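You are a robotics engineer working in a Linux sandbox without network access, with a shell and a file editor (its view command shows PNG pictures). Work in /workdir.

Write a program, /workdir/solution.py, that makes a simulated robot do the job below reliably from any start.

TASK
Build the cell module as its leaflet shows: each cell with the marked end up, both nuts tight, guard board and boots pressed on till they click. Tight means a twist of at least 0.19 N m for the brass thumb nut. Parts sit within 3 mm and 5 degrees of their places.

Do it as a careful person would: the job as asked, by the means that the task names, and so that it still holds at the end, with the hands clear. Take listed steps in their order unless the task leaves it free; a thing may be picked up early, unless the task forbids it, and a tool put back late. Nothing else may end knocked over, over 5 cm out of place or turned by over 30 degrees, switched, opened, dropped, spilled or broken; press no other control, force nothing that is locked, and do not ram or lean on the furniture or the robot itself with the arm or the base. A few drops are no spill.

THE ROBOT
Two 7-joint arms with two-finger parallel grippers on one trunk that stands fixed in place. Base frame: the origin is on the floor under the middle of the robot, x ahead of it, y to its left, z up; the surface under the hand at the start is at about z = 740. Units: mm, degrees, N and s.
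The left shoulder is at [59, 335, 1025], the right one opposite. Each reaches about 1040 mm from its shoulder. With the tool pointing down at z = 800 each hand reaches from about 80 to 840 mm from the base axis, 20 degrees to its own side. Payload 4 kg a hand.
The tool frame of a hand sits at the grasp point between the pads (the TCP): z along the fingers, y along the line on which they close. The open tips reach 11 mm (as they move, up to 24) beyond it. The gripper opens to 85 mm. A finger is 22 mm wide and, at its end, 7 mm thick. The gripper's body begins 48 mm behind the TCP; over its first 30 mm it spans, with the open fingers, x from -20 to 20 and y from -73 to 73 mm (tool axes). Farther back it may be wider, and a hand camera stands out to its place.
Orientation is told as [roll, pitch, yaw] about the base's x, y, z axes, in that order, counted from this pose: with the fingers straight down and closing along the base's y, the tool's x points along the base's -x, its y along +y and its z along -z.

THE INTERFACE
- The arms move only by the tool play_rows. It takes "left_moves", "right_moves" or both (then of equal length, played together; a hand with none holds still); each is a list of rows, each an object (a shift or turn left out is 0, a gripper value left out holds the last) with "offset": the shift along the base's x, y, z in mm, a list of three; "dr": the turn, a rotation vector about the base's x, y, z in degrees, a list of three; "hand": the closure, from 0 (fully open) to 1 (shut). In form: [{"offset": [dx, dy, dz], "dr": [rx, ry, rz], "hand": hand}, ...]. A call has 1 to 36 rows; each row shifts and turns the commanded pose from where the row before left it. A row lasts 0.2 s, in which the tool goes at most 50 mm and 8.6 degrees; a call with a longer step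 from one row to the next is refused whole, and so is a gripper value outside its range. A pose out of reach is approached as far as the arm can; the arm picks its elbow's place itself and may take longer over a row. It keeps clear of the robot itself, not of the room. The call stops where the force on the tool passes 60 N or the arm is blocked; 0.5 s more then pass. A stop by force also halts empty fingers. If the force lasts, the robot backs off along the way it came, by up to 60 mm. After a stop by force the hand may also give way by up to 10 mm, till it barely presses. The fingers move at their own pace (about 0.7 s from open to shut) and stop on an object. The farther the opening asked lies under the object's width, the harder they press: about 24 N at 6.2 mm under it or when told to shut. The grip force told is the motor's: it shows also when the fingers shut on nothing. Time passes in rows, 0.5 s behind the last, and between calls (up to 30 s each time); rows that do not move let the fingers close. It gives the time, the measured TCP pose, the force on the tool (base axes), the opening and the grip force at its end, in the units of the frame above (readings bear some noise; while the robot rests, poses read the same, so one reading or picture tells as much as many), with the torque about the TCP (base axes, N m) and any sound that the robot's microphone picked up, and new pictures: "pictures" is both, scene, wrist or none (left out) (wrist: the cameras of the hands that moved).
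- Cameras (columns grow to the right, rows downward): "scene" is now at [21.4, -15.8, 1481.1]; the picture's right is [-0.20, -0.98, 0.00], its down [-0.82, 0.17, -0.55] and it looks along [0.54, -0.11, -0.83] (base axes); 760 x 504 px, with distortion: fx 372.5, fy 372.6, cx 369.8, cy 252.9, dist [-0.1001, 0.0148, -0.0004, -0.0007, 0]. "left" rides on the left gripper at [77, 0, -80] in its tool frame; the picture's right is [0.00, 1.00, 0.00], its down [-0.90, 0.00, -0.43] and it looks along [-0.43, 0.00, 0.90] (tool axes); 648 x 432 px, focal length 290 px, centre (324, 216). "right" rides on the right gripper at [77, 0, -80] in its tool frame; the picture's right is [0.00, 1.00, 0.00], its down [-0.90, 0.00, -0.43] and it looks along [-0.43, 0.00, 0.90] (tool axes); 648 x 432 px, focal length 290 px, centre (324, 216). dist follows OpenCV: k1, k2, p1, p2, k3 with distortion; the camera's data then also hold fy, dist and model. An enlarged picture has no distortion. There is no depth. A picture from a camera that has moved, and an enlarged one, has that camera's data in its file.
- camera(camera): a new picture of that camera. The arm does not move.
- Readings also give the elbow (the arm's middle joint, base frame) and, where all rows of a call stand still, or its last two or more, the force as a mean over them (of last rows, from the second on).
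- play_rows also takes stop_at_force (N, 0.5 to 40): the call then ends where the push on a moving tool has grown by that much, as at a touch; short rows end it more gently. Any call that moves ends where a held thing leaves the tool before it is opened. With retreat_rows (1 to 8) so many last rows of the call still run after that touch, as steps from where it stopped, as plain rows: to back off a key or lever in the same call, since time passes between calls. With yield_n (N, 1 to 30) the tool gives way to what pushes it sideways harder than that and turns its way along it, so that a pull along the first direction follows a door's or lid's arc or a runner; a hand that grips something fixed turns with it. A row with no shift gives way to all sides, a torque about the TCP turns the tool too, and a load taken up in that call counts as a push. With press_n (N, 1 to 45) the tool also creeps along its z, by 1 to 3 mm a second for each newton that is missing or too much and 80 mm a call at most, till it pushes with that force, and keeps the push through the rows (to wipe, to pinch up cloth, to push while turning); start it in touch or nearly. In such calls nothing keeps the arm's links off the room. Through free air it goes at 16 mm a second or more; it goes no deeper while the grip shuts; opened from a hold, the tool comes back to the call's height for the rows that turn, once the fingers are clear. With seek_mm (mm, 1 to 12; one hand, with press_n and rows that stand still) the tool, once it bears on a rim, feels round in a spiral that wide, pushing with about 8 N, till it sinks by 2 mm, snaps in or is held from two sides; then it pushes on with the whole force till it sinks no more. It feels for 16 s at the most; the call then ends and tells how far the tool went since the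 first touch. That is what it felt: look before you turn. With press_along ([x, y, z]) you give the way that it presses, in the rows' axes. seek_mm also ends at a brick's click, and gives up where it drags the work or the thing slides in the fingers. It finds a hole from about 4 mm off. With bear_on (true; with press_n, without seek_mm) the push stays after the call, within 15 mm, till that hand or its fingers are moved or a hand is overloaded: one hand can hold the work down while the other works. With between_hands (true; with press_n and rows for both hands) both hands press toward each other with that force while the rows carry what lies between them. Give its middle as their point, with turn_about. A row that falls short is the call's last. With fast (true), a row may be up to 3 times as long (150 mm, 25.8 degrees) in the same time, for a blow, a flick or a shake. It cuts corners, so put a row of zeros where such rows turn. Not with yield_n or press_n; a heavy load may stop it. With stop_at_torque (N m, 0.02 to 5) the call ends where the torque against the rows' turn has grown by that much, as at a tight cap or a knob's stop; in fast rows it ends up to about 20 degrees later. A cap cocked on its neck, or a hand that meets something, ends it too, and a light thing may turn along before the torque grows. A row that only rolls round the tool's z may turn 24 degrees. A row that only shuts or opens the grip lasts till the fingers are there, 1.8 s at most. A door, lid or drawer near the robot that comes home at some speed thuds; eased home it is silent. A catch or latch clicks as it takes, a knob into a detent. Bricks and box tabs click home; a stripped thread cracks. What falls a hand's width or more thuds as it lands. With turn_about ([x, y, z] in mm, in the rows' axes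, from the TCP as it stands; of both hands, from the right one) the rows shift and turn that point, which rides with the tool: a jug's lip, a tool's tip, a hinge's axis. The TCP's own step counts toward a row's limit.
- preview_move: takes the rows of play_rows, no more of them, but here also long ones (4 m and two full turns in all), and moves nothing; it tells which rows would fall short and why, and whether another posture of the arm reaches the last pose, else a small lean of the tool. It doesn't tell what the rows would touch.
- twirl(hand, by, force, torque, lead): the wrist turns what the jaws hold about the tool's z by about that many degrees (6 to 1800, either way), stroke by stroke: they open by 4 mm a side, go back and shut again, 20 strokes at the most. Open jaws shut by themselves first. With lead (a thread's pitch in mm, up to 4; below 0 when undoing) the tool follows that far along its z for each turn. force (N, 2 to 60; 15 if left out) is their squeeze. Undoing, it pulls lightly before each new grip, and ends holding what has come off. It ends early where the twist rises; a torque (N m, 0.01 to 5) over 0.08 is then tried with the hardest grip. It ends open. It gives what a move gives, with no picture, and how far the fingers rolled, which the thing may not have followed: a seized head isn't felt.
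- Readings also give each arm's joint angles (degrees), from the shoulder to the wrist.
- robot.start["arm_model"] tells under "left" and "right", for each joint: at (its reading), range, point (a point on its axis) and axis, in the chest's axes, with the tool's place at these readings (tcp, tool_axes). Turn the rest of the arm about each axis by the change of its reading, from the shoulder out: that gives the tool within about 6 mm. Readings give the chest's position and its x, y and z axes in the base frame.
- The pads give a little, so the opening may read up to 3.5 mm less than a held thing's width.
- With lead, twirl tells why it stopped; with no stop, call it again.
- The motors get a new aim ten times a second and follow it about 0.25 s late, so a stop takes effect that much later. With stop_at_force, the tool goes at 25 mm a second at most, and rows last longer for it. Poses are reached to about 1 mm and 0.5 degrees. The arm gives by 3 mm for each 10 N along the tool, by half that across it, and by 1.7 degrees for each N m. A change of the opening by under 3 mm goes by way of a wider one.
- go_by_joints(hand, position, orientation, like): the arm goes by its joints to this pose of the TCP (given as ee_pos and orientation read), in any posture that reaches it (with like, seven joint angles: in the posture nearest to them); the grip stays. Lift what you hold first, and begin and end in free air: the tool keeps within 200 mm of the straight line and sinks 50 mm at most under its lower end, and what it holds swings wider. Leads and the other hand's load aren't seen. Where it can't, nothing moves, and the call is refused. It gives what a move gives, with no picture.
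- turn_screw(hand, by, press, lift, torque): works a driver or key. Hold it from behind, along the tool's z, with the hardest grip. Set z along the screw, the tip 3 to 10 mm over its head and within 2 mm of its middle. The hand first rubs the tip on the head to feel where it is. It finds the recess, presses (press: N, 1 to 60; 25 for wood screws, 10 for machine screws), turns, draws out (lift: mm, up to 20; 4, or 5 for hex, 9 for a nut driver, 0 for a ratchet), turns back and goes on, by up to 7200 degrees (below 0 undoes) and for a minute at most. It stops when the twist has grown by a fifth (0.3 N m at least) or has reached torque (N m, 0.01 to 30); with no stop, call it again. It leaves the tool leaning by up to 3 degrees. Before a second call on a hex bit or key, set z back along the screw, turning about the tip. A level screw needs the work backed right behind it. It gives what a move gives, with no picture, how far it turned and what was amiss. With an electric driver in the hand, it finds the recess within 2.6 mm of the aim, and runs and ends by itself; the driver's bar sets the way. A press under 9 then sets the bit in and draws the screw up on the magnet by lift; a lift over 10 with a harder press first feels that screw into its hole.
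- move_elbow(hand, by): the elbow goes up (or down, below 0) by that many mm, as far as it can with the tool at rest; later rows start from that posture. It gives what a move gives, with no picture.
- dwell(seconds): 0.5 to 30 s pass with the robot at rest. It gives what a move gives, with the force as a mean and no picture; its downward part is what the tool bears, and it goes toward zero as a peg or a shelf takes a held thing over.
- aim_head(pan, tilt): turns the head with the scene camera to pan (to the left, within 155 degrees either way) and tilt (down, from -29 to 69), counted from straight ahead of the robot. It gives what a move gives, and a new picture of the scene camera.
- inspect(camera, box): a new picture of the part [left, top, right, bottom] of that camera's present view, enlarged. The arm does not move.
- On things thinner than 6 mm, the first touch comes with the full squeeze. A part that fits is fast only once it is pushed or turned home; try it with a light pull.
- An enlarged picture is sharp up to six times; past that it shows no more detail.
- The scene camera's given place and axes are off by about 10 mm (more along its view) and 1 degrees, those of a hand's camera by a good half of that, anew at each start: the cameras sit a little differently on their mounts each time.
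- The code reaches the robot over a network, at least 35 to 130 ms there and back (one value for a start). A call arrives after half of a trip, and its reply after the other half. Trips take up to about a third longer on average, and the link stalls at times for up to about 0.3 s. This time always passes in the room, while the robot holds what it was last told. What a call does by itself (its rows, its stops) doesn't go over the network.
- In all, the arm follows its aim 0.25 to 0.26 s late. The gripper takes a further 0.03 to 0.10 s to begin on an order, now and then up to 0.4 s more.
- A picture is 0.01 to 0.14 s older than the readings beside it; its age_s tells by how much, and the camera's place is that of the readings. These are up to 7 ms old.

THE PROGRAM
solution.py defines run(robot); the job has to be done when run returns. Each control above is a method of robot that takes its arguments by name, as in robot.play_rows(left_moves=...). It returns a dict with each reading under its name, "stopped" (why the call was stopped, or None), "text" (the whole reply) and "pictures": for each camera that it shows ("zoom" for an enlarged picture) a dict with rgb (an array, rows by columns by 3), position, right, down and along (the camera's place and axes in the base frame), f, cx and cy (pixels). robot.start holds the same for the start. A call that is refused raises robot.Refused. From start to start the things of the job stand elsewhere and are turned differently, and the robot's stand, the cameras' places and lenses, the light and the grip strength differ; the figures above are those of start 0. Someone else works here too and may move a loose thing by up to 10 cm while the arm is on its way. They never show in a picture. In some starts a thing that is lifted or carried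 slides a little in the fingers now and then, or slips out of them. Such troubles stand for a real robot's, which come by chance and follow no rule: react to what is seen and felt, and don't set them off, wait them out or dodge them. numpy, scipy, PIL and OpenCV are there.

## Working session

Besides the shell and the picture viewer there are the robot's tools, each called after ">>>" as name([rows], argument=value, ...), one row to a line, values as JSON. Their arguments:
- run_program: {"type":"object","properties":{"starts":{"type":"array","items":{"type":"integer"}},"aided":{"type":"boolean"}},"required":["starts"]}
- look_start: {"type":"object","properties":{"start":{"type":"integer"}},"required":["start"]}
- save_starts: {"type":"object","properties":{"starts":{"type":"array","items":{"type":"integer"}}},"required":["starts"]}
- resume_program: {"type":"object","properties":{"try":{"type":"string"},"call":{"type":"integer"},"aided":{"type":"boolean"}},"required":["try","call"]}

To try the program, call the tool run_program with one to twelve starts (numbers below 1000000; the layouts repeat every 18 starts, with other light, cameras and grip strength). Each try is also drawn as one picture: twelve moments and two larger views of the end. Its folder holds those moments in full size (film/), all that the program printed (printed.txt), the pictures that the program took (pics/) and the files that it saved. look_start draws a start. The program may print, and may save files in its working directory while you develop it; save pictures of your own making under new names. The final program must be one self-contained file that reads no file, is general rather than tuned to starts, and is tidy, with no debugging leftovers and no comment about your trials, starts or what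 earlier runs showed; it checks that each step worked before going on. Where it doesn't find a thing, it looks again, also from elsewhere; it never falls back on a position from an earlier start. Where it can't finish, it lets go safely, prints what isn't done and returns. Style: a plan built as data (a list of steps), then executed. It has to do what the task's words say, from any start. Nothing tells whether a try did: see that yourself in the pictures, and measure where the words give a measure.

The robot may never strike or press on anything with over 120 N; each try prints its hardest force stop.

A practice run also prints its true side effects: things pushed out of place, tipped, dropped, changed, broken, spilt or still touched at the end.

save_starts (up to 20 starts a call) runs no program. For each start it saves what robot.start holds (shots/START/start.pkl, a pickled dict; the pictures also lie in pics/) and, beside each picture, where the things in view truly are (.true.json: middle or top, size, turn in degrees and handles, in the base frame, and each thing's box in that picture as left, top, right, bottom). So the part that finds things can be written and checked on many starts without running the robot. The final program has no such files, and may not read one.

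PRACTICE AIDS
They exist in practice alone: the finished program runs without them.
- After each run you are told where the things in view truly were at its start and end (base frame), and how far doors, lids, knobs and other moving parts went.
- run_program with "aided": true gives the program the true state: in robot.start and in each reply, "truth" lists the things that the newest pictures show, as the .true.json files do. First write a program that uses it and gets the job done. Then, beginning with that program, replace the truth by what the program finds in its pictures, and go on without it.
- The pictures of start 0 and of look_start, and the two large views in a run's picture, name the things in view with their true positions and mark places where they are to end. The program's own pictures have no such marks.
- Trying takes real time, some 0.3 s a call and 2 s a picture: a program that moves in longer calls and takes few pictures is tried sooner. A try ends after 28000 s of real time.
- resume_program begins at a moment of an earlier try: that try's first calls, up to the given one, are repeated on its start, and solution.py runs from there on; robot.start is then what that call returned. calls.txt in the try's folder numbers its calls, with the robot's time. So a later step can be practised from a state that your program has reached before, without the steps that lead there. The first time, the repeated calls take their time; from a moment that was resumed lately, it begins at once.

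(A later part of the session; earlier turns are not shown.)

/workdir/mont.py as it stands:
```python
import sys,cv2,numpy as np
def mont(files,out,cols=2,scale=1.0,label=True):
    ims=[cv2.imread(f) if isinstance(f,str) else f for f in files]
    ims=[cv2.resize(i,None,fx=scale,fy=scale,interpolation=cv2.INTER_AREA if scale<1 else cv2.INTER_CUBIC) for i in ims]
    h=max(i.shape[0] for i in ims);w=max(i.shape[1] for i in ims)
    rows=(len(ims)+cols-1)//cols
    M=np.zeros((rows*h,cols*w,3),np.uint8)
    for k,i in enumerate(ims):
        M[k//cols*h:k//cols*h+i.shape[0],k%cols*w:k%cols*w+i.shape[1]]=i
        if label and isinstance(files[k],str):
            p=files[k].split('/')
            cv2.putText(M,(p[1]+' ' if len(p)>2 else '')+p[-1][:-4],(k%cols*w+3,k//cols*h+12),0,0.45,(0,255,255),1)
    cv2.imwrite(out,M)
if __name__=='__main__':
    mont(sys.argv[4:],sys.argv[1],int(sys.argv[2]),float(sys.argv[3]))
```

```bash
cd /workdir; for s in 54 59 60 61 62 63 64 65; do echo "== $s"; awk '/^STEP/{s=$2} /^(PRINT|CRASH|END)/{print s": "$0; p=/FAILED/} /^TRUE/{if(p)print s": "$0}' runs/023_start$s/out.txt | sed 's/PRINT [^:]*: //' | cut -c1-110 | head -48; done
```

```text
== 54
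11: INJECTED drop holder [-196. 8. 139.]
14: INJECTED drop cover [-243. 188. 135.]
15: INJECTED drop nut [-111. 178. 130.]
16: INJECTED drop nut [24. 151. 130.]
19: PRINT The module is built.
19: END real 1862s cpu 172s
== 59
0: INJECTED drop sensor [-1. -0. 114.]
11: INJECTED drop holder [-256. -0. 145.]
13: INJECTED drop plate [-36. 12. 130.]
15: INJECTED drop nut [-71. -1. 151.]
17: INJECTED drop board [-107. 89. 132.]
17: no board is in sight
17: no board is in sight
19: INJECTED drop black boot [-151. 147. 133.]
19: PRINT The module is built.
19: END real 2337s cpu 319s
== 60
0: INJECTED drop sensor [104. -79. 116.]
4: INJECTED drop cell [27. 18. 158.]
6: INJECTED drop cell [127. 5. 158.]
9: INJECTED drop sleeve [-263. -165. 148.]
11: the holder slipped out of the fingers
12: INJECTED drop plate [-14. -56. 124.]
13: the fingers did not get hold of the plate
13: the fingers did not get hold of the plate
13: INJECTED drop plate [13. -30. 125.]
14: INJECTED drop cover [-24. -55. 148.]
14: no cover is in sight
14: no cover is in sight
14: TRUE clamp cover [593.0, -142.0, 772.0] 156
14: failed. Not done: clamp cover, thumb nut, thumb nut, guard board, red boot, black boot.
14: END real 2425s cpu 512s
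== 61
0: the sensor is not seen in its seat
1: INJECTED drop cell [-5. -124. 154.]
2: INJECTED drop cell [-43. 18. 161.]
8: INJECTED drop cell [56. -6. 159.]
9: INJECTED drop sleeve [-73. 1. 150.]
11: INJECTED drop holder [-3. -12. 154.]
13: INJECTED drop plate [22. -67. 122.]
13: there is no way to grip the plate
13: there is no way to grip the plate
13: there is no way to grip the plate
13: TRUE copper bus plate [622.0, 50.0, 757.0] 19
13: TRUE copper bus plate [443.0, -33.0, 827.0] 3
14: INJECTED drop cover [-248. 27. 140.]
16: INJECTED drop nut [74. 0. 152.]
17: INJECTED drop board [-84. -73. 134.]
19: INJECTED drop black boot [-342. -149. 127.]
19: PRINT The module is built.
19: END real 2717s cpu 399s
== 62
2: the cell slipped out of the fingers
6: the cell slipped out of the fingers
8: the cell sits askew in the fingers
9: INJECTED drop sleeve [-71. 2. 153.]
10: INJECTED drop sleeve [5. -78. 161.]
11: the holder slipped out of the fingers
12: INJECTED drop plate [-5. 14. 126.]
13: the fingers did not get hold of the plate
13: the fingers did not get hold of the plate
13: the fingers did not get hold of the plate
13: the fingers did not get hold of the plate
13: the fingers did not get hold of the plate
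13: the fingers did not get hold of the plate
13: the fingers did not get hold of the plate
13: the fingers did not get hold of the plate
13: PRINT FAILED bus plate 8 attempts at the bus plate have failed
13: TRUE copper bus plate [559.0, -6.0, 755.0] 13
13: TRUE copper bus plate [443.0, -76.0, 825.0] 2
14: INJECTED drop cover [73. -19. 143.]
17: INJECTED drop board [18. -1. 148.]
17: no board is in sight
17: no board is in sight
19: INJECTED drop black boot [211. -116. 132.]
19: PRINT The module is built.
19: END real 3124s cpu 539s
== 63
12: INJECTED drop plate [-29. -1. 130.]
13: the plate is no longer where it was
15: INJECTED drop nut [-97. 147. 130.]
15: the fingers did not get hold of the nut
17: INJECTED drop board [-65. 63. 129.]
19: INJECTED drop black boot [-157. 199. 136.]
19: PRINT The module is built.
19: END real 1869s cpu 203s
== 64
0: INJECTED drop sensor [-2. 1. 109.]
12: INJECTED drop plate [-103. -69. 127.]
13: the fingers did not get hold of the plate
13: the fingers did not get hold of the plate
13: the fingers did not get hold of the plate
13: the plate is no longer where it was
13: there is no way to grip the plate
13: there is no way to grip the plate
13: there is no way to grip the plate
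13: TRUE copper bus plate [443.0, -101.0, 827.0] 2
13: TRUE copper bus plate [583.0, 25.0, 747.0] 0
13: failed. Not done: bus plate, clamp cover, thumb nut, thumb nut, guard board, red boot, black boot.
13: END real 1564s cpu 259s
== 65
0: INJECTED drop sensor [-61. -1. 146.]
0: there is no way to grip the sensor
0: there is no way to grip the sensor
0: there is no way to grip the sensor
0: TRUE temperature sensor [584.0, 167.0, 758.0] 67
9: INJECTED drop sleeve [52. 156. 148.]
10: the sleeve is not seen in its seat
11: the holder is no longer where it was
12: INJECTED drop plate [-90. 110. 128.]
14: INJECTED drop cover [107. 117. 140.]
16: INJECTED drop nut [292. 1. 100.]
19: INJECTED drop black boot [30. 31. 146.]
19: the black boot does not go in
19: the black boot slipped out of the fingers
19: PRINT The module is built.
19: END real 2476s cpu 319s
```

```bash
cd /workdir; W=230 ./lg 023_start55 7 | head -70
```

```text
STEP 7 cell with - up
MOVE cell[718. 189. 780.]179 3l w21 d11.0 1/4 to [480. -73. 827.]
  #420 t1041 l 17 [284. 319.6 -1.8] F [0.2 0.2 -0.] w31.0 [13. 58. 1. 40. -1. 81. -20.] 
  #421 t1042 l 3 [-1.2 0.4 -20.1] F [0.1 -0.1 -0.6] w31.0 
  fit42 grip cell at [718.6 188.5 780.1] moved [0.2 -0.1 -0.] [0. -0. 0.] agree [0.65 0.93 98.]
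  #423 t1044 l 6 [-0.6 -1. -28.6] {stop_at_force: 6} F [-0.1 -0.4 -0.8] w31.0 
  #424 t1045 l 1 [0.3 0.6 3.2] {stop_at_force: 6} F [0.9 -0.5 -0.1] w31.0 
  #425 t1047 l 6 [1.3 0.4 -28.5] {stop_at_force: 6} F [-0.5 -1.3 0.1] w31.0 
  #426 t1048 l 3 [0. 0. 0.] F [-0.1 0.2 0.4] w20.6 
  #427 t1050 l 5 [0. 0. 25.] F [-0.2 0. -0.5] w20.6 L[296.1 -265.4 79.3][0.3 2.7 97.2] 
  #428 t1054 l 19 [-239.6 -261.6 97.7] F [-0.1 -0.1 -0.8] w20.6 L[42.3 -26.5 192.8][-0.1 0.2 0.3] [35. 41. -20. 68. 16. 70. 33.] 
  #429 t1056 l 5 [-1.2 -0.6 -66.] F [-0.1 0.1 -0.9] w20.6 L[43. -17.7 126.8][-0. -0.2 -0.1] 
  fit43 measure_load cell at [477.3 -70.6 836.] moved [0.9 1.42 -0.19] [1.05 0.7 0.02] agree [0.73 0.94 109.]
  fit44 fit_module base at [462.5 -115.9 798.8] moved [0.43 -0.24 -0.01] [0. 0. -0.21] agree [0.71 0.65 229.]
  module edges 0.64 of 656
  #432 t1058 l 3 [3.4 -2. -13.3] F [-1. -1. 15.8] w20.6 L[37.3 -23.2 126.4][-0.5 -0.7 0.1] 
  #433 t1060 l 3 [-1.4 4.6 -13.5] F [0. 6.8 17.8] w20.6 L[47.9 -24.4 110.3][0.6 -0.3 0.3] 
PRINT cell with - up: the left arm fell short by 7 mm (out of reach)
  #434 t1064 l 19 [237.4 256.5 81.5] F [0.3 0.2 -0.3] w20.6 L[298. -269.9 165.2][-0.5 2.3 96.7] [13. 56. 2. 39. -2. 83. -20.] 
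  #435 t1066 l 3 [0.1 -0.2 11.7] F [0.1 0.1 -0.4] w20.6 L[297. -270.9 176.7][0.5 2.7 97.6] 
  #436 t1067 l 5 [-0.2 0.8 -86.3] F [0.2 -0.2 -1.1] w20.6 L[294.7 -261.9 91.2][0.4 2.6 97.6] 
  #437 t1069 l 3 [3.1 3.6 -0.4] F [0.1 -0.4 -0.6] w20.6 L[298.1 -265.2 90.7][0.5 2.6 97.6] 
  fit45 measure_load cell at [720.1 188.6 814.2] moved [1.36 0.18 -1.] [-0.57 -0.53 0.02] agree [0.44 0.35 113.]
  #439 t1071 l 6 [7.8 1.5 -26.] {stop_at_force: 6} F [-0.2 -0.4 -0.5] w20.6 L[300. -260.6 80.6][1. -4.9 97.2] 
  #440 t1072 l 3 [3.6 -1.6 -9.9] {stop_at_force: 6} F [0.3 0.5 -0.5] w20.6 L[299.9 -259.4 80.1][1.1 -4.8 97.2] 
  #441 t1073 l 3 [4.7 -1.5 -9.3] {stop_at_force: 6} F [0.2 -0.6 -1.2] w20.6 L[300. -259.3 80.1][1.1 -4.8 97.2] 
  #442 t1074 l 3 [4.8 -1.6 -9.3] {stop_at_force: 6} F [-0.2 -0.1 -0.6] w20.6 L[300.1 -258.3 79.][1.1 -4.5 97.3] 
PRINT cell with - up: the left hand has met something
  #443 t1080 l 9 [2.9 -0.8 63.4] F [-0.3 -0.9 -1.1] w20.6 L[299.3 -256.9 108.5][0.9 -4.9 97.2] 
SHORT [717.7 190.6 866.2] [723.9 190.46 900.17] [736.81 108.47 20.18 9.12] [705.06 86.07 0. 29.38] [left hand out of reach, approached as far as the arm can: row 2 (row 2: joint 4 at its end (1 is at the shoulder); short by 36.0 m
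PRINT cell with - up: the left arm fell short by 35 mm (out of reach)
  #444 t1082 l 8 [4.6 -0.5 34.] F [0. -0.8 -0.4] w20.6 L[299.5 -256.3 119.7][0.8 -5. 97.2] 
SHORT [716.4 190.8 877.3] [722.25 190.11 900.17] [736.77 110.37 20.34 11.47] [703.58 85.63 0. 29.76] [left hand out of reach, approached as far as the arm can: row 1 (row 1: joint 4 at its end (1 is at the shoulder); short by 23.0
PRINT cell with - up: the left arm fell short by 24 mm (out of reach)
  #445 t1088 l 8 [5.2 -0.6 22.9] F [0.5 -0.7 -0.9] w20.6 L[303. -264.9 140.4][-4. -14. 76.8] 
  #446 t1090 l 9 [3.4 -1.6 0.1] F [-0.9 -0.3 -0.9] w20.6 L[300.5 -265.7 140.5][-2.6 -7.9 85.2] 
  #447 t1091 l 5 [2.4 -0.4 1.] F [-0.7 0. -0.1] w20.6 L[301.2 -264.8 140.3][-2.5 -7.8 85.7] 
PRINT cell with - up: the left arm fell short by 4 mm (out of reach)
  #448 t1093 l 6 [1.6 -0.6 1.3] F [-0.1 -0.4 -1.] w20.6 L[300.8 -266.5 140.6][-4. -13.9 76.8] 
  #449 t1096 l 9 [1.8 0.5 -0.2] F [-0.1 0.5 -0.4] w20.6 L[300.3 -265.7 141.][-2.3 -8.1 85.4] 
  #450 t1096 l 5 [2.4 -0.3 0.5] F [0.4 -0.1 -0.7] w20.6 L[300.8 -264.9 140.8][-2.1 -7.7 85.9] 
PRINT cell with - up: the left arm fell short by 3 mm (out of reach)
  #451 t1099 l 6 [1.6 -0.4 0.8] F [-0.3 -0.5 -0.8] w20.6 L[302.3 -266.2 138.8][-4. -13.5 76.5] 
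  #452 t1102 l 9 [2. -0.9 1.6] F [-0.2 0.3 -1.3] w20.6 L[300.2 -265.2 141.5][-2.2 -7.9 85.2] 
  #453 t1102 l 5 [2.9 -0.2 -0.1] F [0. -0.1 -1.] w20.6 L[300.6 -264.7 141.1][-2.1 -7.7 86.] 
PRINT cell with - up: the left arm fell short by 3 mm (out of reach)
  #454 t1105 l 6 [1.7 -0.3 0.5] F [0.2 -0. -1.] w20.6 L[301.6 -265.5 140.5][-4. -14. 76.4] 
  #455 t1107 l 9 [2.8 -0.2 -0.] F [-0.1 0.1 -0.5] w20.6 L[299.9 -265.4 140.9][-2.5 -8.1 84.8] 
  #456 t1108 l 5 [2.7 0.2 0.6] F [-0.6 -0.8 -0.3] w20.6 L[301.3 -264.5 141.4][-2.5 -7.6 85.5] 
PRINT cell with - up: the left arm fell short by 4 mm (out of reach)
PRINT FAILED cell with - up 8 attempts at the cell with - up have failed
  #457 t1111 l 6 [1.8 -0.6 0.2] F [-0.2 -0.2 -1.] w20.6 L[301.8 -267.2 139.7][-3.8 -14.1 76.5] 
  #458 t1113 l 9 [1. -0.5 0.7] F [-1.5 0.2 -0.6] w20.6 L[300.1 -265.8 141.4][-2.4 -8.1 85.3] 
  #459 t1114 l 5 [2.3 -0.1 0.1] F [-0.8 0. -0.8] w20.6 L[300.8 -265. 141.5][-2.3 -7.7 85.9] 
PRINT Stopped: the left arm fell short by 3 mm (out of reach). Not done: cell with - up, cell with - up, spacer sleeve, spacer sleeve, upper holder, bus plate, bus plate, clamp cover, thumb nut, thumb nut, guard board, red boot, b
  #460 t1117 l 6 [1.6 -0.4 0.1] F [-0.5 -0.2 -1.] w20.6 L[301.5 -266.9 140.1][-3.8 -13.8 76.6] 
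  #461 t1119 l 9 [1.3 -0.2 0.3] F [-0.3 -0.4 -0.6] w20.6 L[300.3 -265.7 141.9][-2.5 -8. 85.4] 
  #462 t1120 l 5 [2.4 -0.3 -0.4] F [-0.2 -0.6 -0.9] w20.6 L[300.2 -265.3 142.][-2.4 -7.9 85.8] 
PRINT The hands are not parked: the left arm fell short by 3 mm (out of reach).
  #463 t1125 l 16 [-274.9 315.4 164.1] F [-0.5 0.4 -0.3] w20.6 L[629. -15.1 320.8][-17.7 3.9 -0.] [-68. 52. -103. 84. 53. 104. 64.] 
  #464 t1126 l 3 [3.3 0.4 2.7] F [0.1 0.2 -0.9] w20.6 L[629.3 -19.9 324.][-18.2 3.9 -0.] 
  #465 t1131 r 14 [-36.4 215.5 -44.9] F [0.2 0.5 -0.2] w85.1 [22. 9. 17. 102. -3. 69. 4.] 
  #466 t1138 r 34 [-36.7 215.2 -43.3] F [0. 0. 0.1] w85.1 [48. 14. -17. 116. 48. 54. 127.] 
  #468 t1147 r 36 [65.3 -89.3 6.6] F [-1. 0.7 -0.4] w85.1 [22. 11. 15. 112. -31. 50. -3.] 
  #469 t1150 r 13 [21.1 -28.9 2.1] F [-0.1 0.2 0.2] w85.1 [17. 20. 26. 103. -42. 70. -63.] 
  #471 t1156 r 21 [49.7 56.8 6.1] F [-0.1 0.4 0.3] w85.1 [21. 44. 7. 56. -13. 102. -1.] 
  #473 t1160 r 16 [-63.9 90.5 -8.8] F [0.1 -0.1 -0.1] w85.1 [50. 42. 1. 64. 21. 96. 25.] 
TRUE module base [-0.1 0.6 54.5] 4
TRUE temperature sensor [35.4 -23.9 34.] 146
TRUE teal cell [14.4 20.8 46.9] 4
```

```bash
cd /workdir; W=170 ./lg 023_start64 13 | grep -v 'module edges\|fit_module' | grep -v '^  #[0-9]* t[0-9]* [lr] [0-9]* .*w8[45]' | head -60
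```

```text
STEP 13 bus plate
MOVE plate[562. -58. 748.]0 98r w56 d1.5 0/2 to [391. -77. 830.]
  #456 t1002 l 18 [8.5 604.6 161.] F [0.1 0.4 0.3] w61.6 [12. 20. 52. 85. -16. 82. 131.] 
  #457 t1006 r 16 [114.6 446.8 -187.1] F [0.3 0.8 0.1] w66.7 [36. 44. 14. 73. -10. 64. -16.] 
  #458 t1008 r 4 [1.1 0.3 -57.] F [0.7 0. -0.5] w66.7 
  fit76 grip plate at [562. -57.8 747.5] moved [0.15 -0.19 -0.01] [0. -0. -0.05] agree [0.75 0.84 107.]
  #460 t1010 r 6 [0.5 -0. -27.3] {stop_at_force: 6} F [0. 0.4 0.1] w66.7 
  #461 t1011 r 6 [-0.4 -0.2 -27.2] {stop_at_force: 6} F [0.8 0. -0.1] w66.7 
  #462 t1013 r 3 [0. 0. 0.] F [0.3 -1. 4.2] w47.6 
  #463 t1015 r 3 [0. 0. 0.] F [-0. 0.1 0.1] w66.6 
PRINT bus plate: the fingers did not get hold of the plate
  #464 t1020 r 20 [-116.1 -445.9 295.5] F [-0.2 -0.6 0.] w66.6 [-23. 16. 2. 85. -1. 79. 115.] 
  fit78 take_stock plate at [562.1 -57. 747.3] moved [0.09 0.79 -0.27] [-0.24 0.01 0.44] agree [0.86 0.96 1206.]
STOCK 487 10 gone [] new [] missing [] 
MOVE plate[562. -57. 747.]0 105l w56 d1.5 0/2 to [391. -77. 830.]
  #489 t1097 l 18 [113.5 -562.2 -225.5] F [-0.2 -0.4 0.3] w66.5 [47. 56. 23. 58. -21. 70. 148.] 
  #490 t1098 l 3 [-1.3 0.7 -18.7] F [0.2 -0.4 -0.6] w66.5 
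  fit79 grip plate at [562.2 -57.1 747.3] moved [0.18 -0.07 -0.] [0. -0. -0.06] agree [0.81 1. 107.]
  #492 t1100 l 6 [0.1 -0.5 -27.] {stop_at_force: 6} F [0.5 0.6 -0.7] w66.5 
  #493 t1102 l 6 [0.5 0. -28.2] {stop_at_force: 6} F [0.7 0.2 -0.8] w66.5 
  #494 t1104 l 4 [0. 0. 0.] {press_n: 3} F [-0.2 0.2 1.5] w66.9 
  #495 t1105 l 3 [0. 0. 0.] F [-1.2 2.6 9.7] w47.6 
  #496 t1107 l 3 [0. 0. 0.] F [-0.2 -0.1 0.4] w65.8 
PRINT bus plate: the fingers did not get hold of the plate
  #497 t1112 l 21 [-115. 561.1 295.1] F [0.1 0.5 0.8] w65.8 [15. 21. 56. 87. -18. 81. 133.] 
  #498 t1114 l 3 [1.2 1.8 8.5] F [-0.2 0.2 0.3] w65.8 
  fit81 take_stock plate at [561.9 -56.1 747.2] moved [-0.32 0.94 -0.06] [0.22 0.04 0.16] agree [0.86 0.96 1206.]
STOCK 521 10 gone [] new [] missing [] 
MOVE plate[562. -56. 747.]0 128r w56 d1.5 0/2 to [391. -77. 830.]
  #522 t1184 r 17 [31. -27.1 -129.9] F [0.1 -0.2 -0.] w66.4 [37. 47. 17. 74. -14. 61. -13.] 
  #523 t1185 r 3 [-1.2 0.5 -28.1] F [-0.3 -0. -0.6] w66.4 
  fit82 grip plate at [561.7 -56.2 747.2] moved [-0.26 -0.1 -0.] [0. -0. 0.02] agree [0.79 0.84 107.]
  #525 t1187 r 6 [0.7 -0. -26.7] {stop_at_force: 6} F [-1. 0.4 0.2] w66.4 
  #526 t1189 r 6 [-0.2 -0.7 -28.3] {stop_at_force: 6} F [-0.3 0.3 0.] w66.4 
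  #527 t1191 r 4 [0. 0. 0.] {press_n: 3} F [-0.7 -0.5 1.6] w66.4 
  #528 t1192 r 3 [0. 0. 0.] F [-1.3 -1.9 10.] w48.0 
  #529 t1194 r 3 [0. 0. 0.] F [-0.1 0.1 -0.3] w66.0 
PRINT bus plate: the fingers did not get hold of the plate
  #530 t1199 r 20 [-117.2 -447.7 295.2] F [-0.1 -0.1 0.6] w66.0 [-21. 16. 4. 86. -1. 78. 116.] 
  #531 t1201 r 3 [0.5 0.7 8.] F [0.4 -0. -0.] w66.0 
  fit84 take_stock plate at [562. -56.5 747.2] moved [0.39 -0.28 -0.06] [0.01 -0.08 -0.06] agree [0.85 0.96 1206.]
STOCK 554 10 gone [] new [] missing [] 
MOVE plate[562. -57. 747.]0 134l w56 d1.5 0/2 to [391. -77. 830.]
  #556 t1276 l 18 [112.5 -560.3 -224.] F [0.3 -0.6 0.] w66.5 [48. 56. 26. 59. -23. 70. 150.] 
  #557 t1277 l 3 [1. -0.3 -19.3] F [0.1 -0.1 -0.5] w66.5 
  fit85 grip plate at [561.3 -57.6 747.2] moved [-0.72 -1.05 0.] [0. 0. -2.1] agree [0.09 0. 107.]
PRINT bus plate: the plate is no longer where it was
  #559 t1281 l 18 [-112.9 561.1 244.4] F [-0.1 0.3 0.4] w66.5 [16. 22. 60. 85. -19. 84. 134.] 
  fit87 take_stock plate at [561.2 -59.9 746.1] moved [-0.1 -2.3 -1.1] [-1.76 -6.68 6.98] agree [0.01 0. 672.]
STOCK 582 10 gone [plate[561. -60. 746.]7] new [plate[444. -101. 824.]8] missing [] 
  fit89 take_stock plate at [442.4 -100.8 827.5] moved [-1.61 -0.06 3.03] [-6.66 3.52 -3.9] agree [0.81 0.96 1126.]
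STOCK 606 10 gone [] new [] missing [] 
PRINT bus plate: there is no way to grip the plate
  fit91 take_stock plate at [442.5 -100.8 827.6] moved [0.08 -0.02 0.1] [-0.04 0. -0.] agree [0.79 0.96 1158.]
STOCK 630 10 gone [] new [] missing [] 
PRINT bus plate: there is no way to grip the plate
PRINT FAILED bus plate bus plate: there is no way to grip the plate
TRUE copper bus plate [443.0, -101.0, 827.0] 2
TRUE copper bus plate [583.0, 25.0, 747.0] 0
PRINT Stopped: failed. Not done: bus plate, clamp cover, thumb nut, thumb nut, guard board, red boot, black boot.
```

```bash
cd /workdir; ls runs/023_start*/failed*.jpg; python mont.py /tmp/a.png 4 0.75 runs/023_start*/failed*.jpg
```

```text
runs/023_start38/failed18.jpg
runs/023_start38/failed19.jpg
runs/023_start55/failed0.jpg
runs/023_start57/failed14.jpg
runs/023_start58/failed12.jpg
runs/023_start58/failed13.jpg
runs/023_start58/failed16.jpg
runs/023_start58/failed17.jpg
runs/023_start59/failed17.jpg
runs/023_start60/failed14.jpg
runs/023_start61/failed13.jpg
runs/023_start62/failed13.jpg
runs/023_start62/failed17.jpg
runs/023_start64/failed13.jpg
runs/023_start65/failed0.jpg
```

View /tmp/a.png

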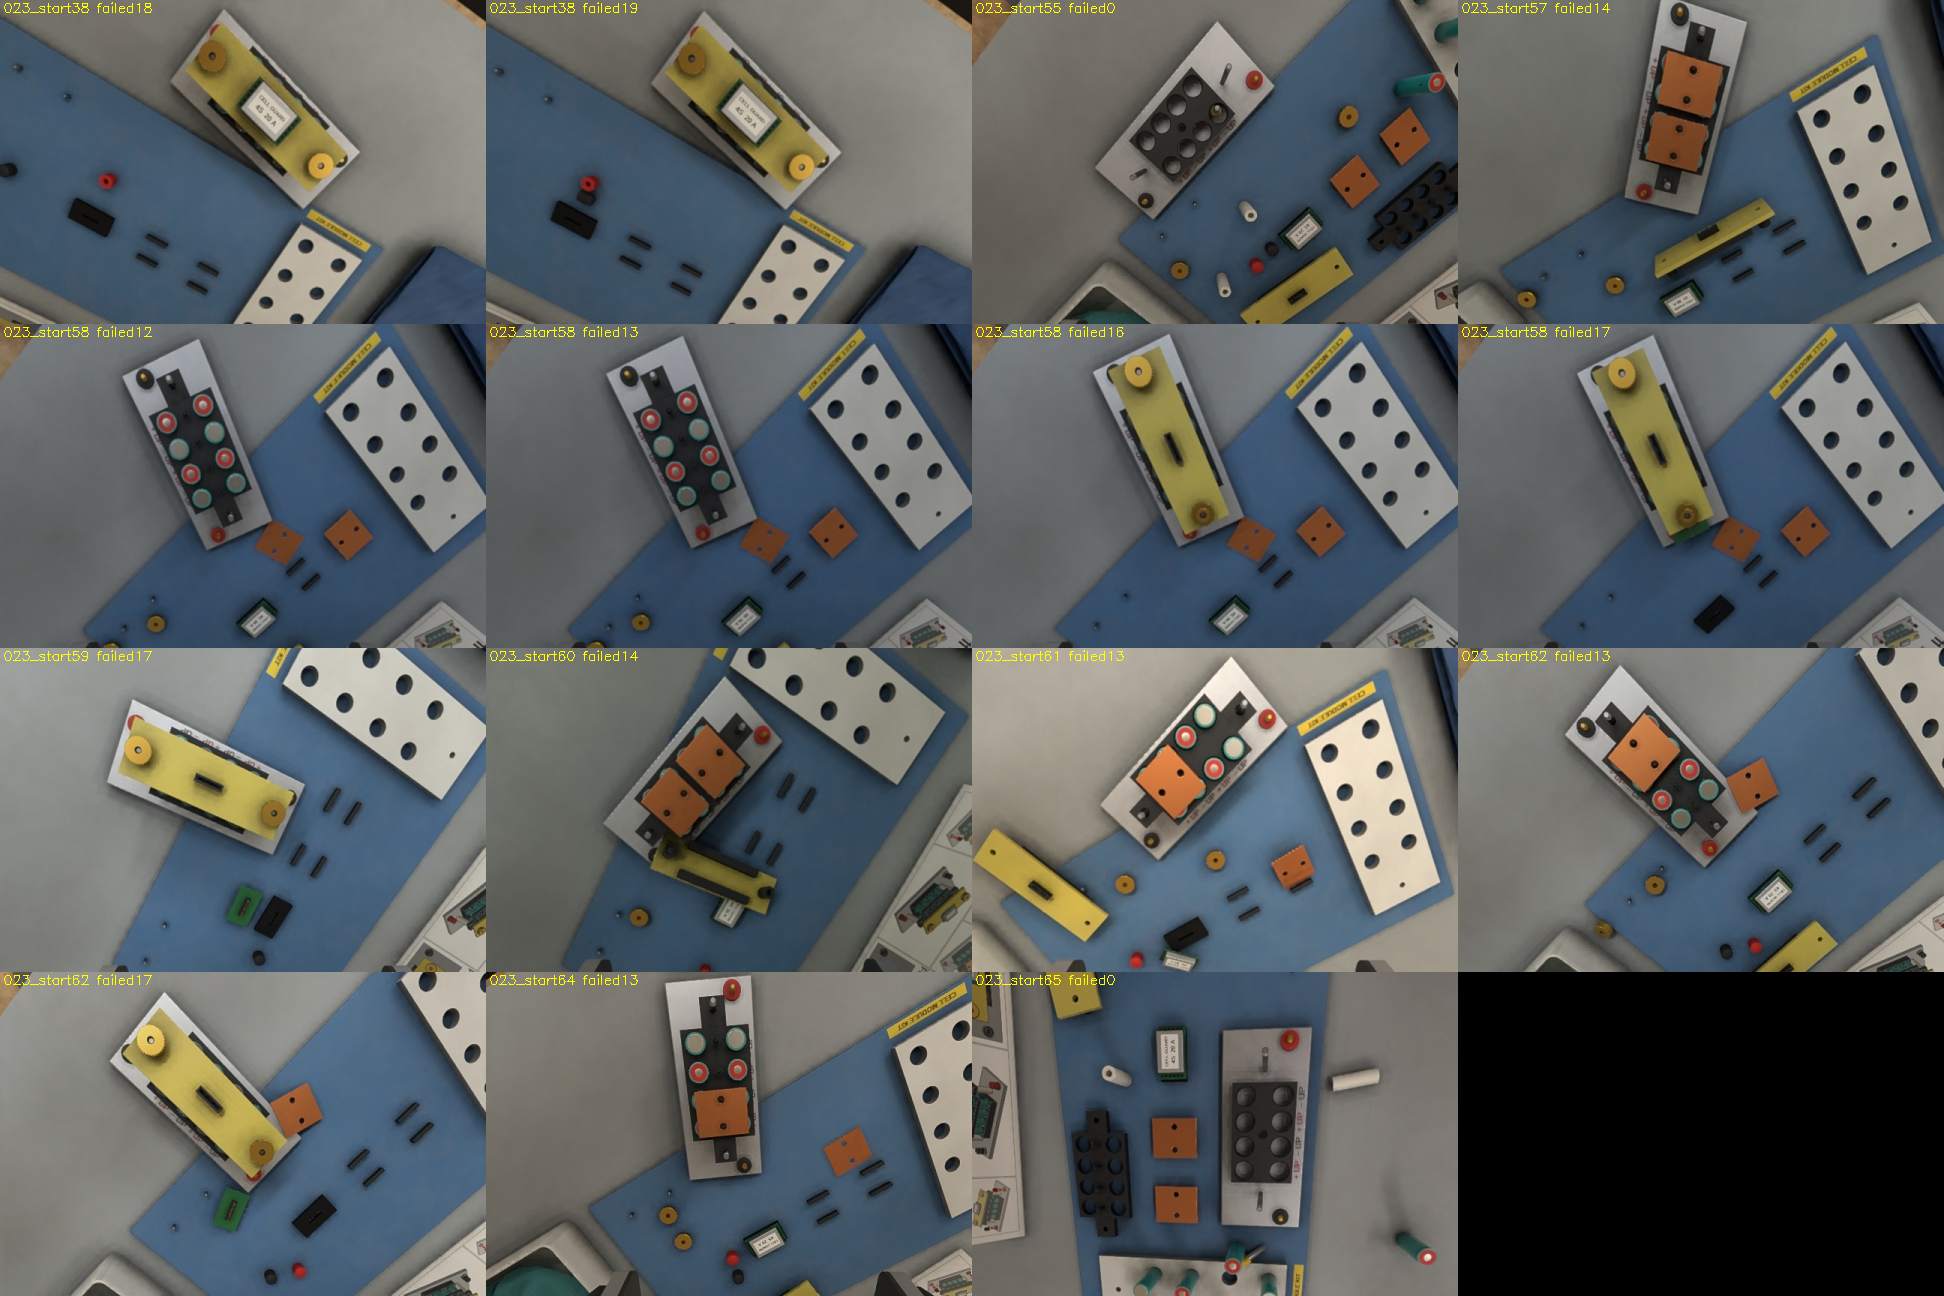

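```bash
cd /workdir; grep -h -B1 'slipped out' runs/02[013]*/out.txt | grep -v '^--' | cut -c1-150 | grep -v ' 3 \[0. 0. 0.\]' | head -40; echo; W=200 ./lg 023_start57 8 9 | grep '^MOVE\|^PRINT\|^STOCK' | head -30;  W=260 ./lg 023_start57 11 12 | grep -v 'module edges\|fit_module' | head -32
```

```text
  #163 t361 l 21 [-96.1 -186.5 31.7] F [-1.5 -0.2 0.4] w12.2 L[-39.2 -49.9 165.7][0.2 -0.4 16.6] STOP stopped in row 16 (left hand): the held thing le
PRINT cell with - up: the cell slipped out of the fingers
  #416 t881 l 5 [0. 0. 25.] F [-0.3 0.1 0.3] w47.2 L[-246.1 -48. 30.7][-1.2 0.8 75.3] 
PRINT bus plate: the plate slipped out of the fingers
PRINT bus plate: the plate slipped out of the fingers
PRINT clamp cover: the cover slipped out of the fingers
PRINT red boot: the red boot slipped out of the fingers
PRINT cell with - up: the cell slipped out of the fingers
PRINT temperature sensor: the sensor slipped out of the fingers
PRINT guard board: the board slipped out of the fingers
PRINT black boot: the black boot slipped out of the fingers
PRINT cell with + up: the cell slipped out of the fingers
PRINT upper holder: the holder slipped out of the fingers
PRINT cell with + up: the cell slipped out of the fingers
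PRINT cell with - up: the cell slipped out of the fingers
PRINT upper holder: the holder slipped out of the fingers
PRINT black boot: the black boot slipped out of the fingers

MOVE cell[618. -3. 756.]90 81r w70 d11.0 1/10 to [472. -53. 757.]
MOVE cell[502. -35. 757.]90 54r w21 d6.5 0/0 to [472. -53. 757.]
MOVE cell[502. -35. 757.]90 54l w21 d6.5 0/0 to [472. -53. 757.]
MOVE cell[502. -35. 757.]90 55l w21 d6.5 0/0 to [472. -53. 757.]
PRINT cell with - up: the cell does not come to lie as needed
STOCK 429 10 gone [] new [] missing [] 
MOVE cell[503. -36. 756.]90 56r w21 d6.5 4/0 to [472. -53. 757.]
MOVE cell[502. -35. 757.]90 70l w21 d5.5 24/24 to [472. -53. 757.]
MOVE cell[502. -35. 757.]90 70l w21 d5.5 24/24 to [472. -53. 757.]
MOVE cell[502. -35. 757.]90 73l w21 d6.0 30/30 to [472. -53. 757.]
PRINT cell with - up: the cell does not come to lie as needed
STOCK 517 10 gone [] new [] missing [] 
MOVE cell[502. -36. 757.]90 78r w70 d11.0 5/10 to [472. -53. 757.]
MOVE cell[502. -35. 757.]90 75l w21 d5.5 24/24 to [472. -53. 757.]
MOVE cell[502. -35. 757.]90 75l w21 d5.5 24/24 to [472. -53. 757.]
MOVE cell[502. -35. 757.]90 86r w21 d6.5 0/0 to [522. -90. 756.]
PRINT cell with - up: the cell does not come to lie as needed
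STOCK 605 10 gone [] new [] missing [] 
MOVE cell[522. -55. 756.]90 122r w21 d3.0 40/52 to [463. -124. 827.]
STEP 11 upper holder
MOVE holder[738. -94. 760.]0 31r w72 d9.5 0/2 to [419. -109. 805.]
  #697 t1672 r 36 [263.5 82.9 48.5] F [0.8 0.2 0.8] w82.0 [19. 75. 12. 2. -12. 103. -105.] 
  #698 t1673 r 3 [4.4 0.5 -0.5] F [-0.5 0.2 0.6] w82.0 
PRINT upper holder: the right arm fell short by 4 mm (out of reach)
  #699 t1680 r 26 [-282.3 -408.8 171.3] F [-0.7 -0.4 0.] w82.0 [-39. 18. -21. 82. 6. 81. 108.] 
  #700 t1685 l 18 [223.6 -567.4 -93.6] F [0.6 -0.5 0.1] w85.1 [43. 46. 15. 56. -3. 56. 118.] 
  #702 t1692 l 32 [5.5 4.3 1.3] F [0. -0.2 0.1] w85.1 [45. 53. 46. 49. -48. 72. -72.] 
  #703 t1694 l 3 [-2.5 -3.1 1.] F [-0. -0.1 0.5] w85.1 
  #705 t1698 l 15 [28.4 66.1 -16.] F [-0.3 0.1 0.2] w85.1 [24. 57. 27. 40. -49. 82. 8.] 
  #707 t1702 l 12 [-40.1 -57. 10.5] F [-0.2 0.1 -0.1] w85.1 [46. 51. 36. 49. -29. 70. 26.] 
  #709 t1704 l 9 [-17. -47. -2.6] F [-0.5 -0. 0.1] w85.1 
  #711 t1710 l 19 [-197.8 603.1 103.2] F [-0.2 0.8 -0.2] w85.1 [5. 19. 42. 84. -13. 82. 127.] 
  #712 t1714 r 15 [221.8 378.3 -96.4] F [0.2 0.4 -0.1] w84.6 [3. 38. -31. 78. 31. 48. 110.] 
  #714 t1722 r 36 [32.2 0.6 8.8] F [-0.3 0.2 -0.1] w84.6 [18. 47. 16. 51. -25. 74. -94.] 
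  #715 t1723 r 3 [1. 4.3 0.4] F [0.1 0.4 0.1] w84.6 
  #717 t1728 r 16 [-3.2 -30.3 -7.4] F [-0.1 0.2 0.3] w84.6 [7. 51. -3. 42. -14. 82. -9.] 
  #719 t1731 r 11 [-19.8 55.8 4.2] F [-0.1 0.2 0.2] w84.6 [24. 49. 1. 44. 5. 80. 7.] 
  #721 t1734 r 8 [-20.2 42.6 -11.3] F [-0.1 0.2 0.4] w84.6 
  fit98 take_stock holder at [738.6 -94.1 760.] moved [0.19 0.01 -0.31] [-0.02 -0.06 -0.03] agree [0.79 1. 3876.]
STOCK 722 10 gone [] new [] missing [] 
MOVE holder[739. -94. 760.]0 31r w72 d9.5 0/2 to [419. -109. 805.]
  #723 t1738 r 12 [72.9 -42.1 -106.4] F [-0. -0.2 0.3] w84.6 [18. 74. -11. 11. 11. 95. 70.] 
  #724 t1740 r 4 [1. 1.1 -40.1] F [0.4 0. -0.7] w84.6 
  fit99 grip holder at [738.6 -94.2 760.] moved [0.02 -0.06 0.01] [-0. -0. 0.01] agree [0.8 1. 353.]
  #726 t1742 r 6 [0.7 0.7 -28.7] {stop_at_force: 6} F [0. -0.2 0.] w84.6 
  #727 t1744 r 6 [-0.5 -1.5 -27.4] {stop_at_force: 6} F [-0.5 0. -0.7] w84.6 
  #728 t1744 r 1 [-0.6 1.1 0.3] {stop_at_force: 6} F [0.1 -0.2 1.3] w84.6 
  #729 t1745 r 1 [0.1 -0.7 -0.9] {stop_at_force: 6} F [0.6 0. -0.5] w84.6 
  #730 t1746 r 1 [1.2 0.5 0.9] {stop_at_force: 6} F [0.1 -0.6 0.] w84.6 
  #731 t1748 r 3 [0. 0. 0.] F [-0.1 -0. 0.3] w72.0 
  #732 t1749 r 5 [0. 0. 25.] F [0.1 0.1 -0.5] w72.0 L[216.1 235. 18.7][1.8 0.7 -44.9] 
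```

```bash
cd /workdir; grep -h -B2 'slipped out' runs/02[13]*/out.txt | grep -v '^--' | cut -c1-150 | grep -v ' 3 \[0. 0. 0.\]' | head -40; echo;  W=420 ./lg 023_start57 11 12 | grep -B4 -A3 'fell short by 530' ; W=170 ./lg 023_start57 8 9 | head -24
```

```text
  #323 t701 r 12 [-134.7 -0.7 91.8] F [-0.9 1. -0.1] w47.0 L[-16.9 -54.6 121.9][-0.1 0.1 5.5] [1. 51. -50. 76. 40. 71. 28.] STOP stopped in row 8 (rig
PRINT bus plate: the plate slipped out of the fingers
  #375 t775 r 5 [0. 0. 25.] F [0.2 0.5 0.7] w45.0 L[-358.7 -52.1 15.8][-1.5 -0.2 122.6] STOP stopped in row 5 (right hand): the held thing left the to
PRINT clamp cover: the cover slipped out of the fingers
  #493 t1323 r 36 [-313.6 179.9 30.1] F [-1. 0.9 0.8] w8.2 L[-129.6 -11.1 134.1][6.9 13.5 -120.6] [27. 36. 9. 82. -8. 66. 9.] STOP stopped in row 16 (
PRINT red boot: the red boot slipped out of the fingers
  #184 t405 l 21 [-149.3 -314.3 30.7] F [0. 0.2 -0.4] w12.0 L[172.6 82.2 192.][-1. 0.2 57.1] [1. 48. -54. 71. 38. 78. 34.] STOP stopped in row 10 (lef
PRINT cell with - up: the cell slipped out of the fingers
  #65 t185 l 15 [-220.6 -150.9 28.4] F [-0.5 -0.8 -0.8] w3.5 L[0. 2.2 79.7][-0.2 -0.6 0.2] [61. 47. 35. 73. -21. 65. -84.] STOP stopped in row 14 (lef
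PRINT temperature sensor: the sensor slipped out of the fingers
  #487 t1322 r 30 [-259. 110.9 119.2] F [-1.1 0.7 0.4] w21.3 L[85.8 104.8 117.7][1. -1.7 -86.7] [24. 47. 2. 62. -0. 69. -2.] STOP stopped in row 17 (r
PRINT guard board: the board slipped out of the fingers
  #1183 t3003 r 28 [-243.1 385.5 109.8] F [-1. 2.6 0.2] w9.1 L[74.9 154.3 132.2][2.5 -6.2 -82.8] [49. 43. 35. 75. -25. 72. -8.] STOP stopped in row 16
PRINT black boot: the black boot slipped out of the fingers
  #171 t442 r 26 [-198.6 -173.7 60.2] F [1. -0.3 0.5] w12.1 L[25.4 133.9 86.2][3.6 -4.6 93.3] [17. 44. -31. 75. 24. 68. 30.] STOP stopped in row 14 (r
PRINT cell with + up: the cell slipped out of the fingers
  #587 t1418 r 5 [0. 0. 25.] F [-0.2 0.2 0.3] w63.6 L[77.4 -217.5 24.4][0. -0.3 13.8] STOP stopped in row 5 (right hand): the held thing left the tool
PRINT upper holder: the holder slipped out of the fingers
  #127 t286 l 22 [-188.7 -205.8 92.3] F [-0.9 -1.5 -0.5] w11.6 L[-1.8 60.8 120.5][0.1 0.2 -27.6] [46. 34. 8. 80. -4. 65. -50.] STOP stopped in row 18 
PRINT cell with + up: the cell slipped out of the fingers
  #249 t505 l 13 [-157.6 -310.7 67.6] F [-0.1 -1.4 1.2] w11.6 L[35.9 109.4 164.][-0.7 0.1 -14.2] [22. 38. -21. 80. 15. 64. -32.] STOP stopped in row 1
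PRINT cell with - up: the cell slipped out of the fingers
  #609 t1336 r 11 [62.6 -137.2 104.6] F [1.8 -1. 0.4] w62.7 L[-44.1 108.7 126.3][1.5 0.5 -24.8] [68. 40. 40. 88. -28. 62. -46.] STOP stopped in row 7 
PRINT upper holder: the holder slipped out of the fingers
  #853 t2351 r 32 [112.5 -188.2 91.6] F [1.7 -1.8 -0.5] w9.8 L[-92.3 -22.3 146.8][1.4 -0.9 1.3] [55. 59. 22. 35. -1. 90. -103.] STOP stopped in row 6 
PRINT black boot: the black boot slipped out of the fingers

  #733 t1752 r 4 [0. 0. 98.1] F [0. 0.7 0.] w78.7 L[218.8 234.4 117.][1.6 0.3 -44.9] 
PRINT upper holder: INJECTED drop holder [219. 234. 132.]
  #734 t1753 r 17 [-285.7 -409. 179.9] F [-0.6 0.3 -1.] w78.4 [19. 76. -8. 2. 8. 102. 71.] 
SHORT [738.2 -95.6 884.8] [452.6 -504.6 1064.9] [734.36 99.76 71.01 15.73] [550.59 79.93 113.55 74.02] [right hand out of reach, approached as far as the arm can: row 1 (row 1: joint 4 at its end (1 is at the shoulder); short by 19.0 mm and 0.0 degrees)]
PRINT upper holder: the right arm fell short by 530 mm (out of reach)
  #735 t1755 r 17 [-285.6 -409. 180.1] F [0.5 -0.1 -0.4] w78.4 [19. 74. -6. 2. 6. 103. 71.] 
SHORT [735.8 -96.8 902.6] [452.6 -504.6 1064.9] [734.22 99.5 71.01 15.9] [550.59 79.93 113.55 74.02] [right hand out of reach, approached as far as the arm can: row 2 (row 2: joint 4 at its end (1 is at the shoulder); short by 19.0 mm and 0.0 degrees)]
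PRINT upper holder: the right arm fell short by 522 mm (out of reach)
STEP 8 cell with - up
MOVE cell[618. -3. 756.]90 81r w70 d11.0 1/10 to [472. -53. 757.]
  #340 t838 l 20 [20.7 657.1 178.6] F [0. 0.7 0.3] w26.0 [-2. 18. 31. 84. -9. 81. 124.] 
  #341 t843 r 17 [165.2 501.6 -206.5] F [0.4 0.6 0.4] w80.4 [26. 56. -11. 53. 9. 72. 51.] 
  #342 t845 r 4 [-1. 1. -37.9] F [0.2 0.2 -0.2] w80.4 
  fit50 grip cell at [618.5 -2.7 756.3] moved [0.7 0.31 0.] [-0. -0. 0.03] agree [0.63 0.98 80.]
  #344 t847 r 6 [2.4 -1.6 -27.9] {stop_at_force: 6} F [-0.7 -0.8 -0.5] w80.4 
  #345 t849 r 6 [-0.1 1.2 -28.2] {stop_at_force: 6} F [-1. -1. 0.] w80.4 
  #346 t851 r 3 [0. 0. 0.] F [-0. -0.1 0.4] w69.9 
  #347 t852 r 5 [0. 0. 25.] F [-0.2 0.1 -0.2] w69.9 L[39.2 193.5 35.9][49.6 40.4 130.1] 
  #348 t856 r 11 [-117.7 -31. 59.9] F [-0.3 -0.2 -0.5] w69.9 L[-2.2 77.6 97.1][15. 75. 165.] [32. 43. -13. 83. 22. 59. 66.] 
  #349 t857 r 4 [0.3 -0.7 -49.3] F [0.2 0.1 -1.] w69.9 L[-3.3 77.5 48.4][15.7 74.3 164.3] 
  fit51 measure_load cell at [501.5 -35.2 792.3] moved [-0.64 0.06 0.15] [0.01 -0.1 -0.21] agree [0.69 0.99 68.]
  #351 t859 r 4 [0.5 -0.3 -19.7] {stop_at_force: 6} F [0.2 -1.2 -0.5] w69.9 L[-2.5 76.7 29.2][14.8 75.1 165.1] 
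  #352 t862 r 11 [0. 0. 0.] {press_n: 5} F [-0.6 -0.4 1.1] w69.9 L[-3. 77.4 12.4][15. 75. 165.] [33. 50. -11. 86. 25. 48. 63.] 
  #353 t863 r 1 [-0.1 -0.1 0.2] F [1.2 0.4 2.9] w69.9 
  #354 t864 r 3 [0. 0. 0.] F [0. 0. 0.5] w75.3 
  #355 t866 r 6 [-0.1 -0.1 60.] F [-0. -0.1 0.3] w75.3 
MOVE cell[502. -35. 757.]90 54r w21 d6.5 0/0 to [472. -53. 757.]
  #356 t879 r 17 [17.2 9.8 24.7] F [0.2 0.4 -0.1] w31.2 [35. 43. 3. 80. -3. 57. -1.] 
  #357 t880 r 3 [-0.2 -1.4 -18.5] F [0. -0.1 -0.6] w31.2 
  fit52 grip cell at [505.1 -38.1 756.5] moved [3.16 -2.63 0.] [0. -0. 0.1] agree [0.68 0.89 127.]
  #359 t882 r 6 [3.1 -2.8 -26.9] {stop_at_force: 6} F [-0.3 0.1 0.6] w31.2 
  #360 t884 r 6 [-0.3 0. -27.] {stop_at_force: 6} F [-0.1 0.4 -0.3] w31.2 
```

```bash
cd /workdir; for s in 60 62; do W=170 ./lg 023_start$s 12 14 | grep -A2 '^MOVE\|press_n: 3\|grip plate' | grep '^MOVE\|press_n: 3\|grip plate\| 3 \[0. 0. 0.\]' | head -24; echo; done; for s in 38 59 63 65; do W=170 ./lg 023_start$s 12 14 | grep '^MOVE\|^PRINT'; done
```

```text
MOVE plate[635. -85. 757.]0 7r w56 d4.5 0/0 to [502. -85. 833.]
  fit87 grip plate at [635.2 -84.9 757.4] moved [0.26 -0.08 0.] [0. 0. -0.] agree [0.79 0.94 107.]
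MOVE plate[635. 0. 758.]0 8l w56 d4.5 0/0 to [502. -85. 833.]
  fit90 grip plate at [635.1 0.1 757.6] moved [0.32 -0.04 -0.] [-0. 0. -0.13] agree [0.8 0.96 107.]
MOVE plate[582. -86. 747.]1 76r w56 d2.5 5/6 to [515. -31. 833.]
  fit95 grip plate at [581.3 -85.6 747.3] moved [-0.24 0.13 -0.] [-0. -0. 0.02] agree [0.75 1. 107.]
  #689 t1651 r 4 [0. 0. 0.] {press_n: 3} F [-0.2 0.1 2.1] w67.0 
  #690 t1652 r 3 [0. 0. 0.] F [-1.2 -1.4 9.9] w49.3 
  #691 t1654 r 3 [0. 0. 0.] F [-0. 0.4 0.] w66.7 
MOVE plate[582. -86. 747.]1 77r w56 d2.5 5/6 to [515. -31. 833.]
  fit98 grip plate at [582.2 -86. 747.2] moved [0.31 -0.13 0.] [-0. -0. 0.09] agree [0.67 0.95 47.]
  #722 t1738 r 4 [0. 0. 0.] {press_n: 3} F [-0.2 -0.1 1.7] w66.8 
  #723 t1740 r 3 [0. 0. 0.] F [-2. -1.8 11.] w48.5 
  #724 t1742 r 3 [0. 0. 0.] F [0.2 0.1 0.1] w65.9 
MOVE plate[582. -85. 747.]1 106r w56 d2.5 5/6 to [515. -31. 833.]
  fit101 grip plate at [582.8 -84.8 747.2] moved [0.29 -0.05 -0.] [-0. -0. -0.01] agree [0.74 1. 107.]
  #755 t1828 r 4 [0. 0. 0.] {press_n: 3} F [-0.5 -0.5 2.3] w66.3 
  #756 t1829 r 3 [0. 0. 0.] F [0. 3. 5.3] w56.0 
MOVE plate[592. -58. 747.]1 76l w56 d2.5 5/6 to [515. -31. 833.]
  fit104 grip plate at [591.9 -58.2 747.2] moved [0.02 -0.04 -0.] [-0. -0. -0.03] agree [0.73 1. 107.]
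  #790 t1925 l 4 [0. 0. 0.] {press_n: 3} F [-0.6 0.6 2.] w66.4 
  #791 t1927 l 3 [0. 0. 0.] F [-0.8 1. 5.7] w56.3 

MOVE plate[685. 100. 758.]1 9l w56 d4.5 1/2 to [443. -76. 830.]
  fit88 grip plate at [685. 99.9 757.8] moved [0.38 -0.22 -0.] [-0. 0. -0.14] agree [0.71 0.96 107.]
MOVE plate[685. 15. 758.]1 19l w56 d4.5 1/2 to [443. -76. 830.]
  fit91 grip plate at [685. 15.3 757.5] moved [0.27 0.19 -0.] [-0. 0. -0.2] agree [0.78 0.95 107.]
MOVE plate[532. -8. 755.]12 258r w48 d1.5 12/0 to [429. 63. 740.]
  fit96 grip plate at [532.3 -7.7 755.] moved [0.07 -0.14 0.] [0. -0. 0.15] agree [0.76 0.97 104.]
  #721 t1588 r 4 [0. 0. 0.] {press_n: 3} F [-0.6 -0.1 1.6] w58.2 
  #722 t1589 r 3 [0. 0. 0.] F [0. 1. 7.6] w40.1 
  #723 t1591 r 3 [0. 0. 0.] F [0.2 0. 0.] w58.5 
MOVE plate[539. -7. 755.]12 266l w48 d1.5 12/0 to [429. 63. 740.]
  fit99 grip plate at [538.8 -7.2 755.] moved [0.21 0.22 0.] [-0. 0. 0.14] agree [0.78 0.99 95.]
  #756 t1682 l 4 [0. 0. 0.] {press_n: 3} F [-0.7 0.3 2.] w58.3 
  #757 t1683 l 3 [0. 0. 0.] F [0.5 0.9 8.9] w37.6 
  #758 t1685 l 3 [0. 0. 0.] F [0. 0.3 0.2] w58.0 
MOVE plate[541. -8. 755.]12 287r w48 d1.5 12/0 to [429. 63. 740.]
  fit102 grip plate at [541.6 -8.2 754.8] moved [0.13 -0.29 0.] [0. -0. 0.07] agree [0.77 0.96 103.]
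  #791 t1770 r 4 [0. 0. 0.] {press_n: 3} F [-1. -0.5 2.2] w58.3 
  #792 t1772 r 3 [0. 0. 0.] F [-0.1 0.6 8.9] w37.5 
  #793 t1773 r 3 [0. 0. 0.] F [-0.1 -0. 0.2] w58.5 
MOVE plate[543. -7. 755.]12 296l w48 d1.5 12/0 to [429. 63. 740.]
  fit105 grip plate at [543.5 -7.1 754.8] moved [0.22 0.01 0.] [-0. 0. -0.02] agree [0.74 0.96 98.]
  #827 t1864 l 4 [0. 0. 0.] {press_n: 3} F [-0.9 0.5 2.1] w57.8 
  #828 t1865 l 3 [0. 0. 0.] F [0.2 1.1 7.5] w39.1 
  #829 t1867 l 3 [0. 0. 0.] F [-0.3 0.2 0.1] w58.0 

MOVE plate[635. 15. 757.]0 14r w56 d4.5 0/3 to [398. 95. 831.]
MOVE plate[635. 100. 758.]0 13l w56 d4.5 0/3 to [385. 40. 830.]
PRINT bus plate: INJECTED drop plate [-39. 130. 118.]
MOVE plate[633. 100. 757.]0 17l w56 d4.5 0/2 to [385. 40. 830.]
MOVE plate[685. 50. 757.]0 11l w56 d4.5 0/1 to [542. -12. 832.]
MOVE plate[685. -35. 757.]1 13r w56 d4.5 1/1 to [486. -19. 831.]
PRINT bus plate: INJECTED drop plate [-36. 12. 130.]
MOVE plate[615. -44. 759.]2 67r w56 d3.5 10/13 to [486. -19. 831.]
MOVE plate[692. -38. 757.]1 14r w56 d4.5 1/2 to [515. 36. 832.]
PRINT bus plate: INJECTED drop plate [-29. -1. 130.]
MOVE plate[583. -7. 759.]2 264l w48 d1.5 2/0 to [447. -98. 740.]
MOVE plate[692. 47. 758.]1 22l w56 d5.5 5/8 to [514. 36. 831.]
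MOVE plate[447. -98. 741.]0 99l w56 d1.5 0/2 to [459. 31. 829.]
PRINT bus plate: the plate is no longer where it was
MOVE plate[454. -108. 740.]1 101l w56 d1.5 1/2 to [459. 31. 830.]
MOVE plate[685. 100. 757.]1 7l w56 d4.5 1/0 to [575. 38. 834.]
PRINT bus plate: INJECTED drop plate [-90. 110. 128.]
MOVE plate[685. 100. 757.]0 7l w56 d4.5 0/0 to [575. 38. 833.]
MOVE plate[685. 15. 757.]1 21l w56 d4.5 1/0 to [574. -18. 834.]
```

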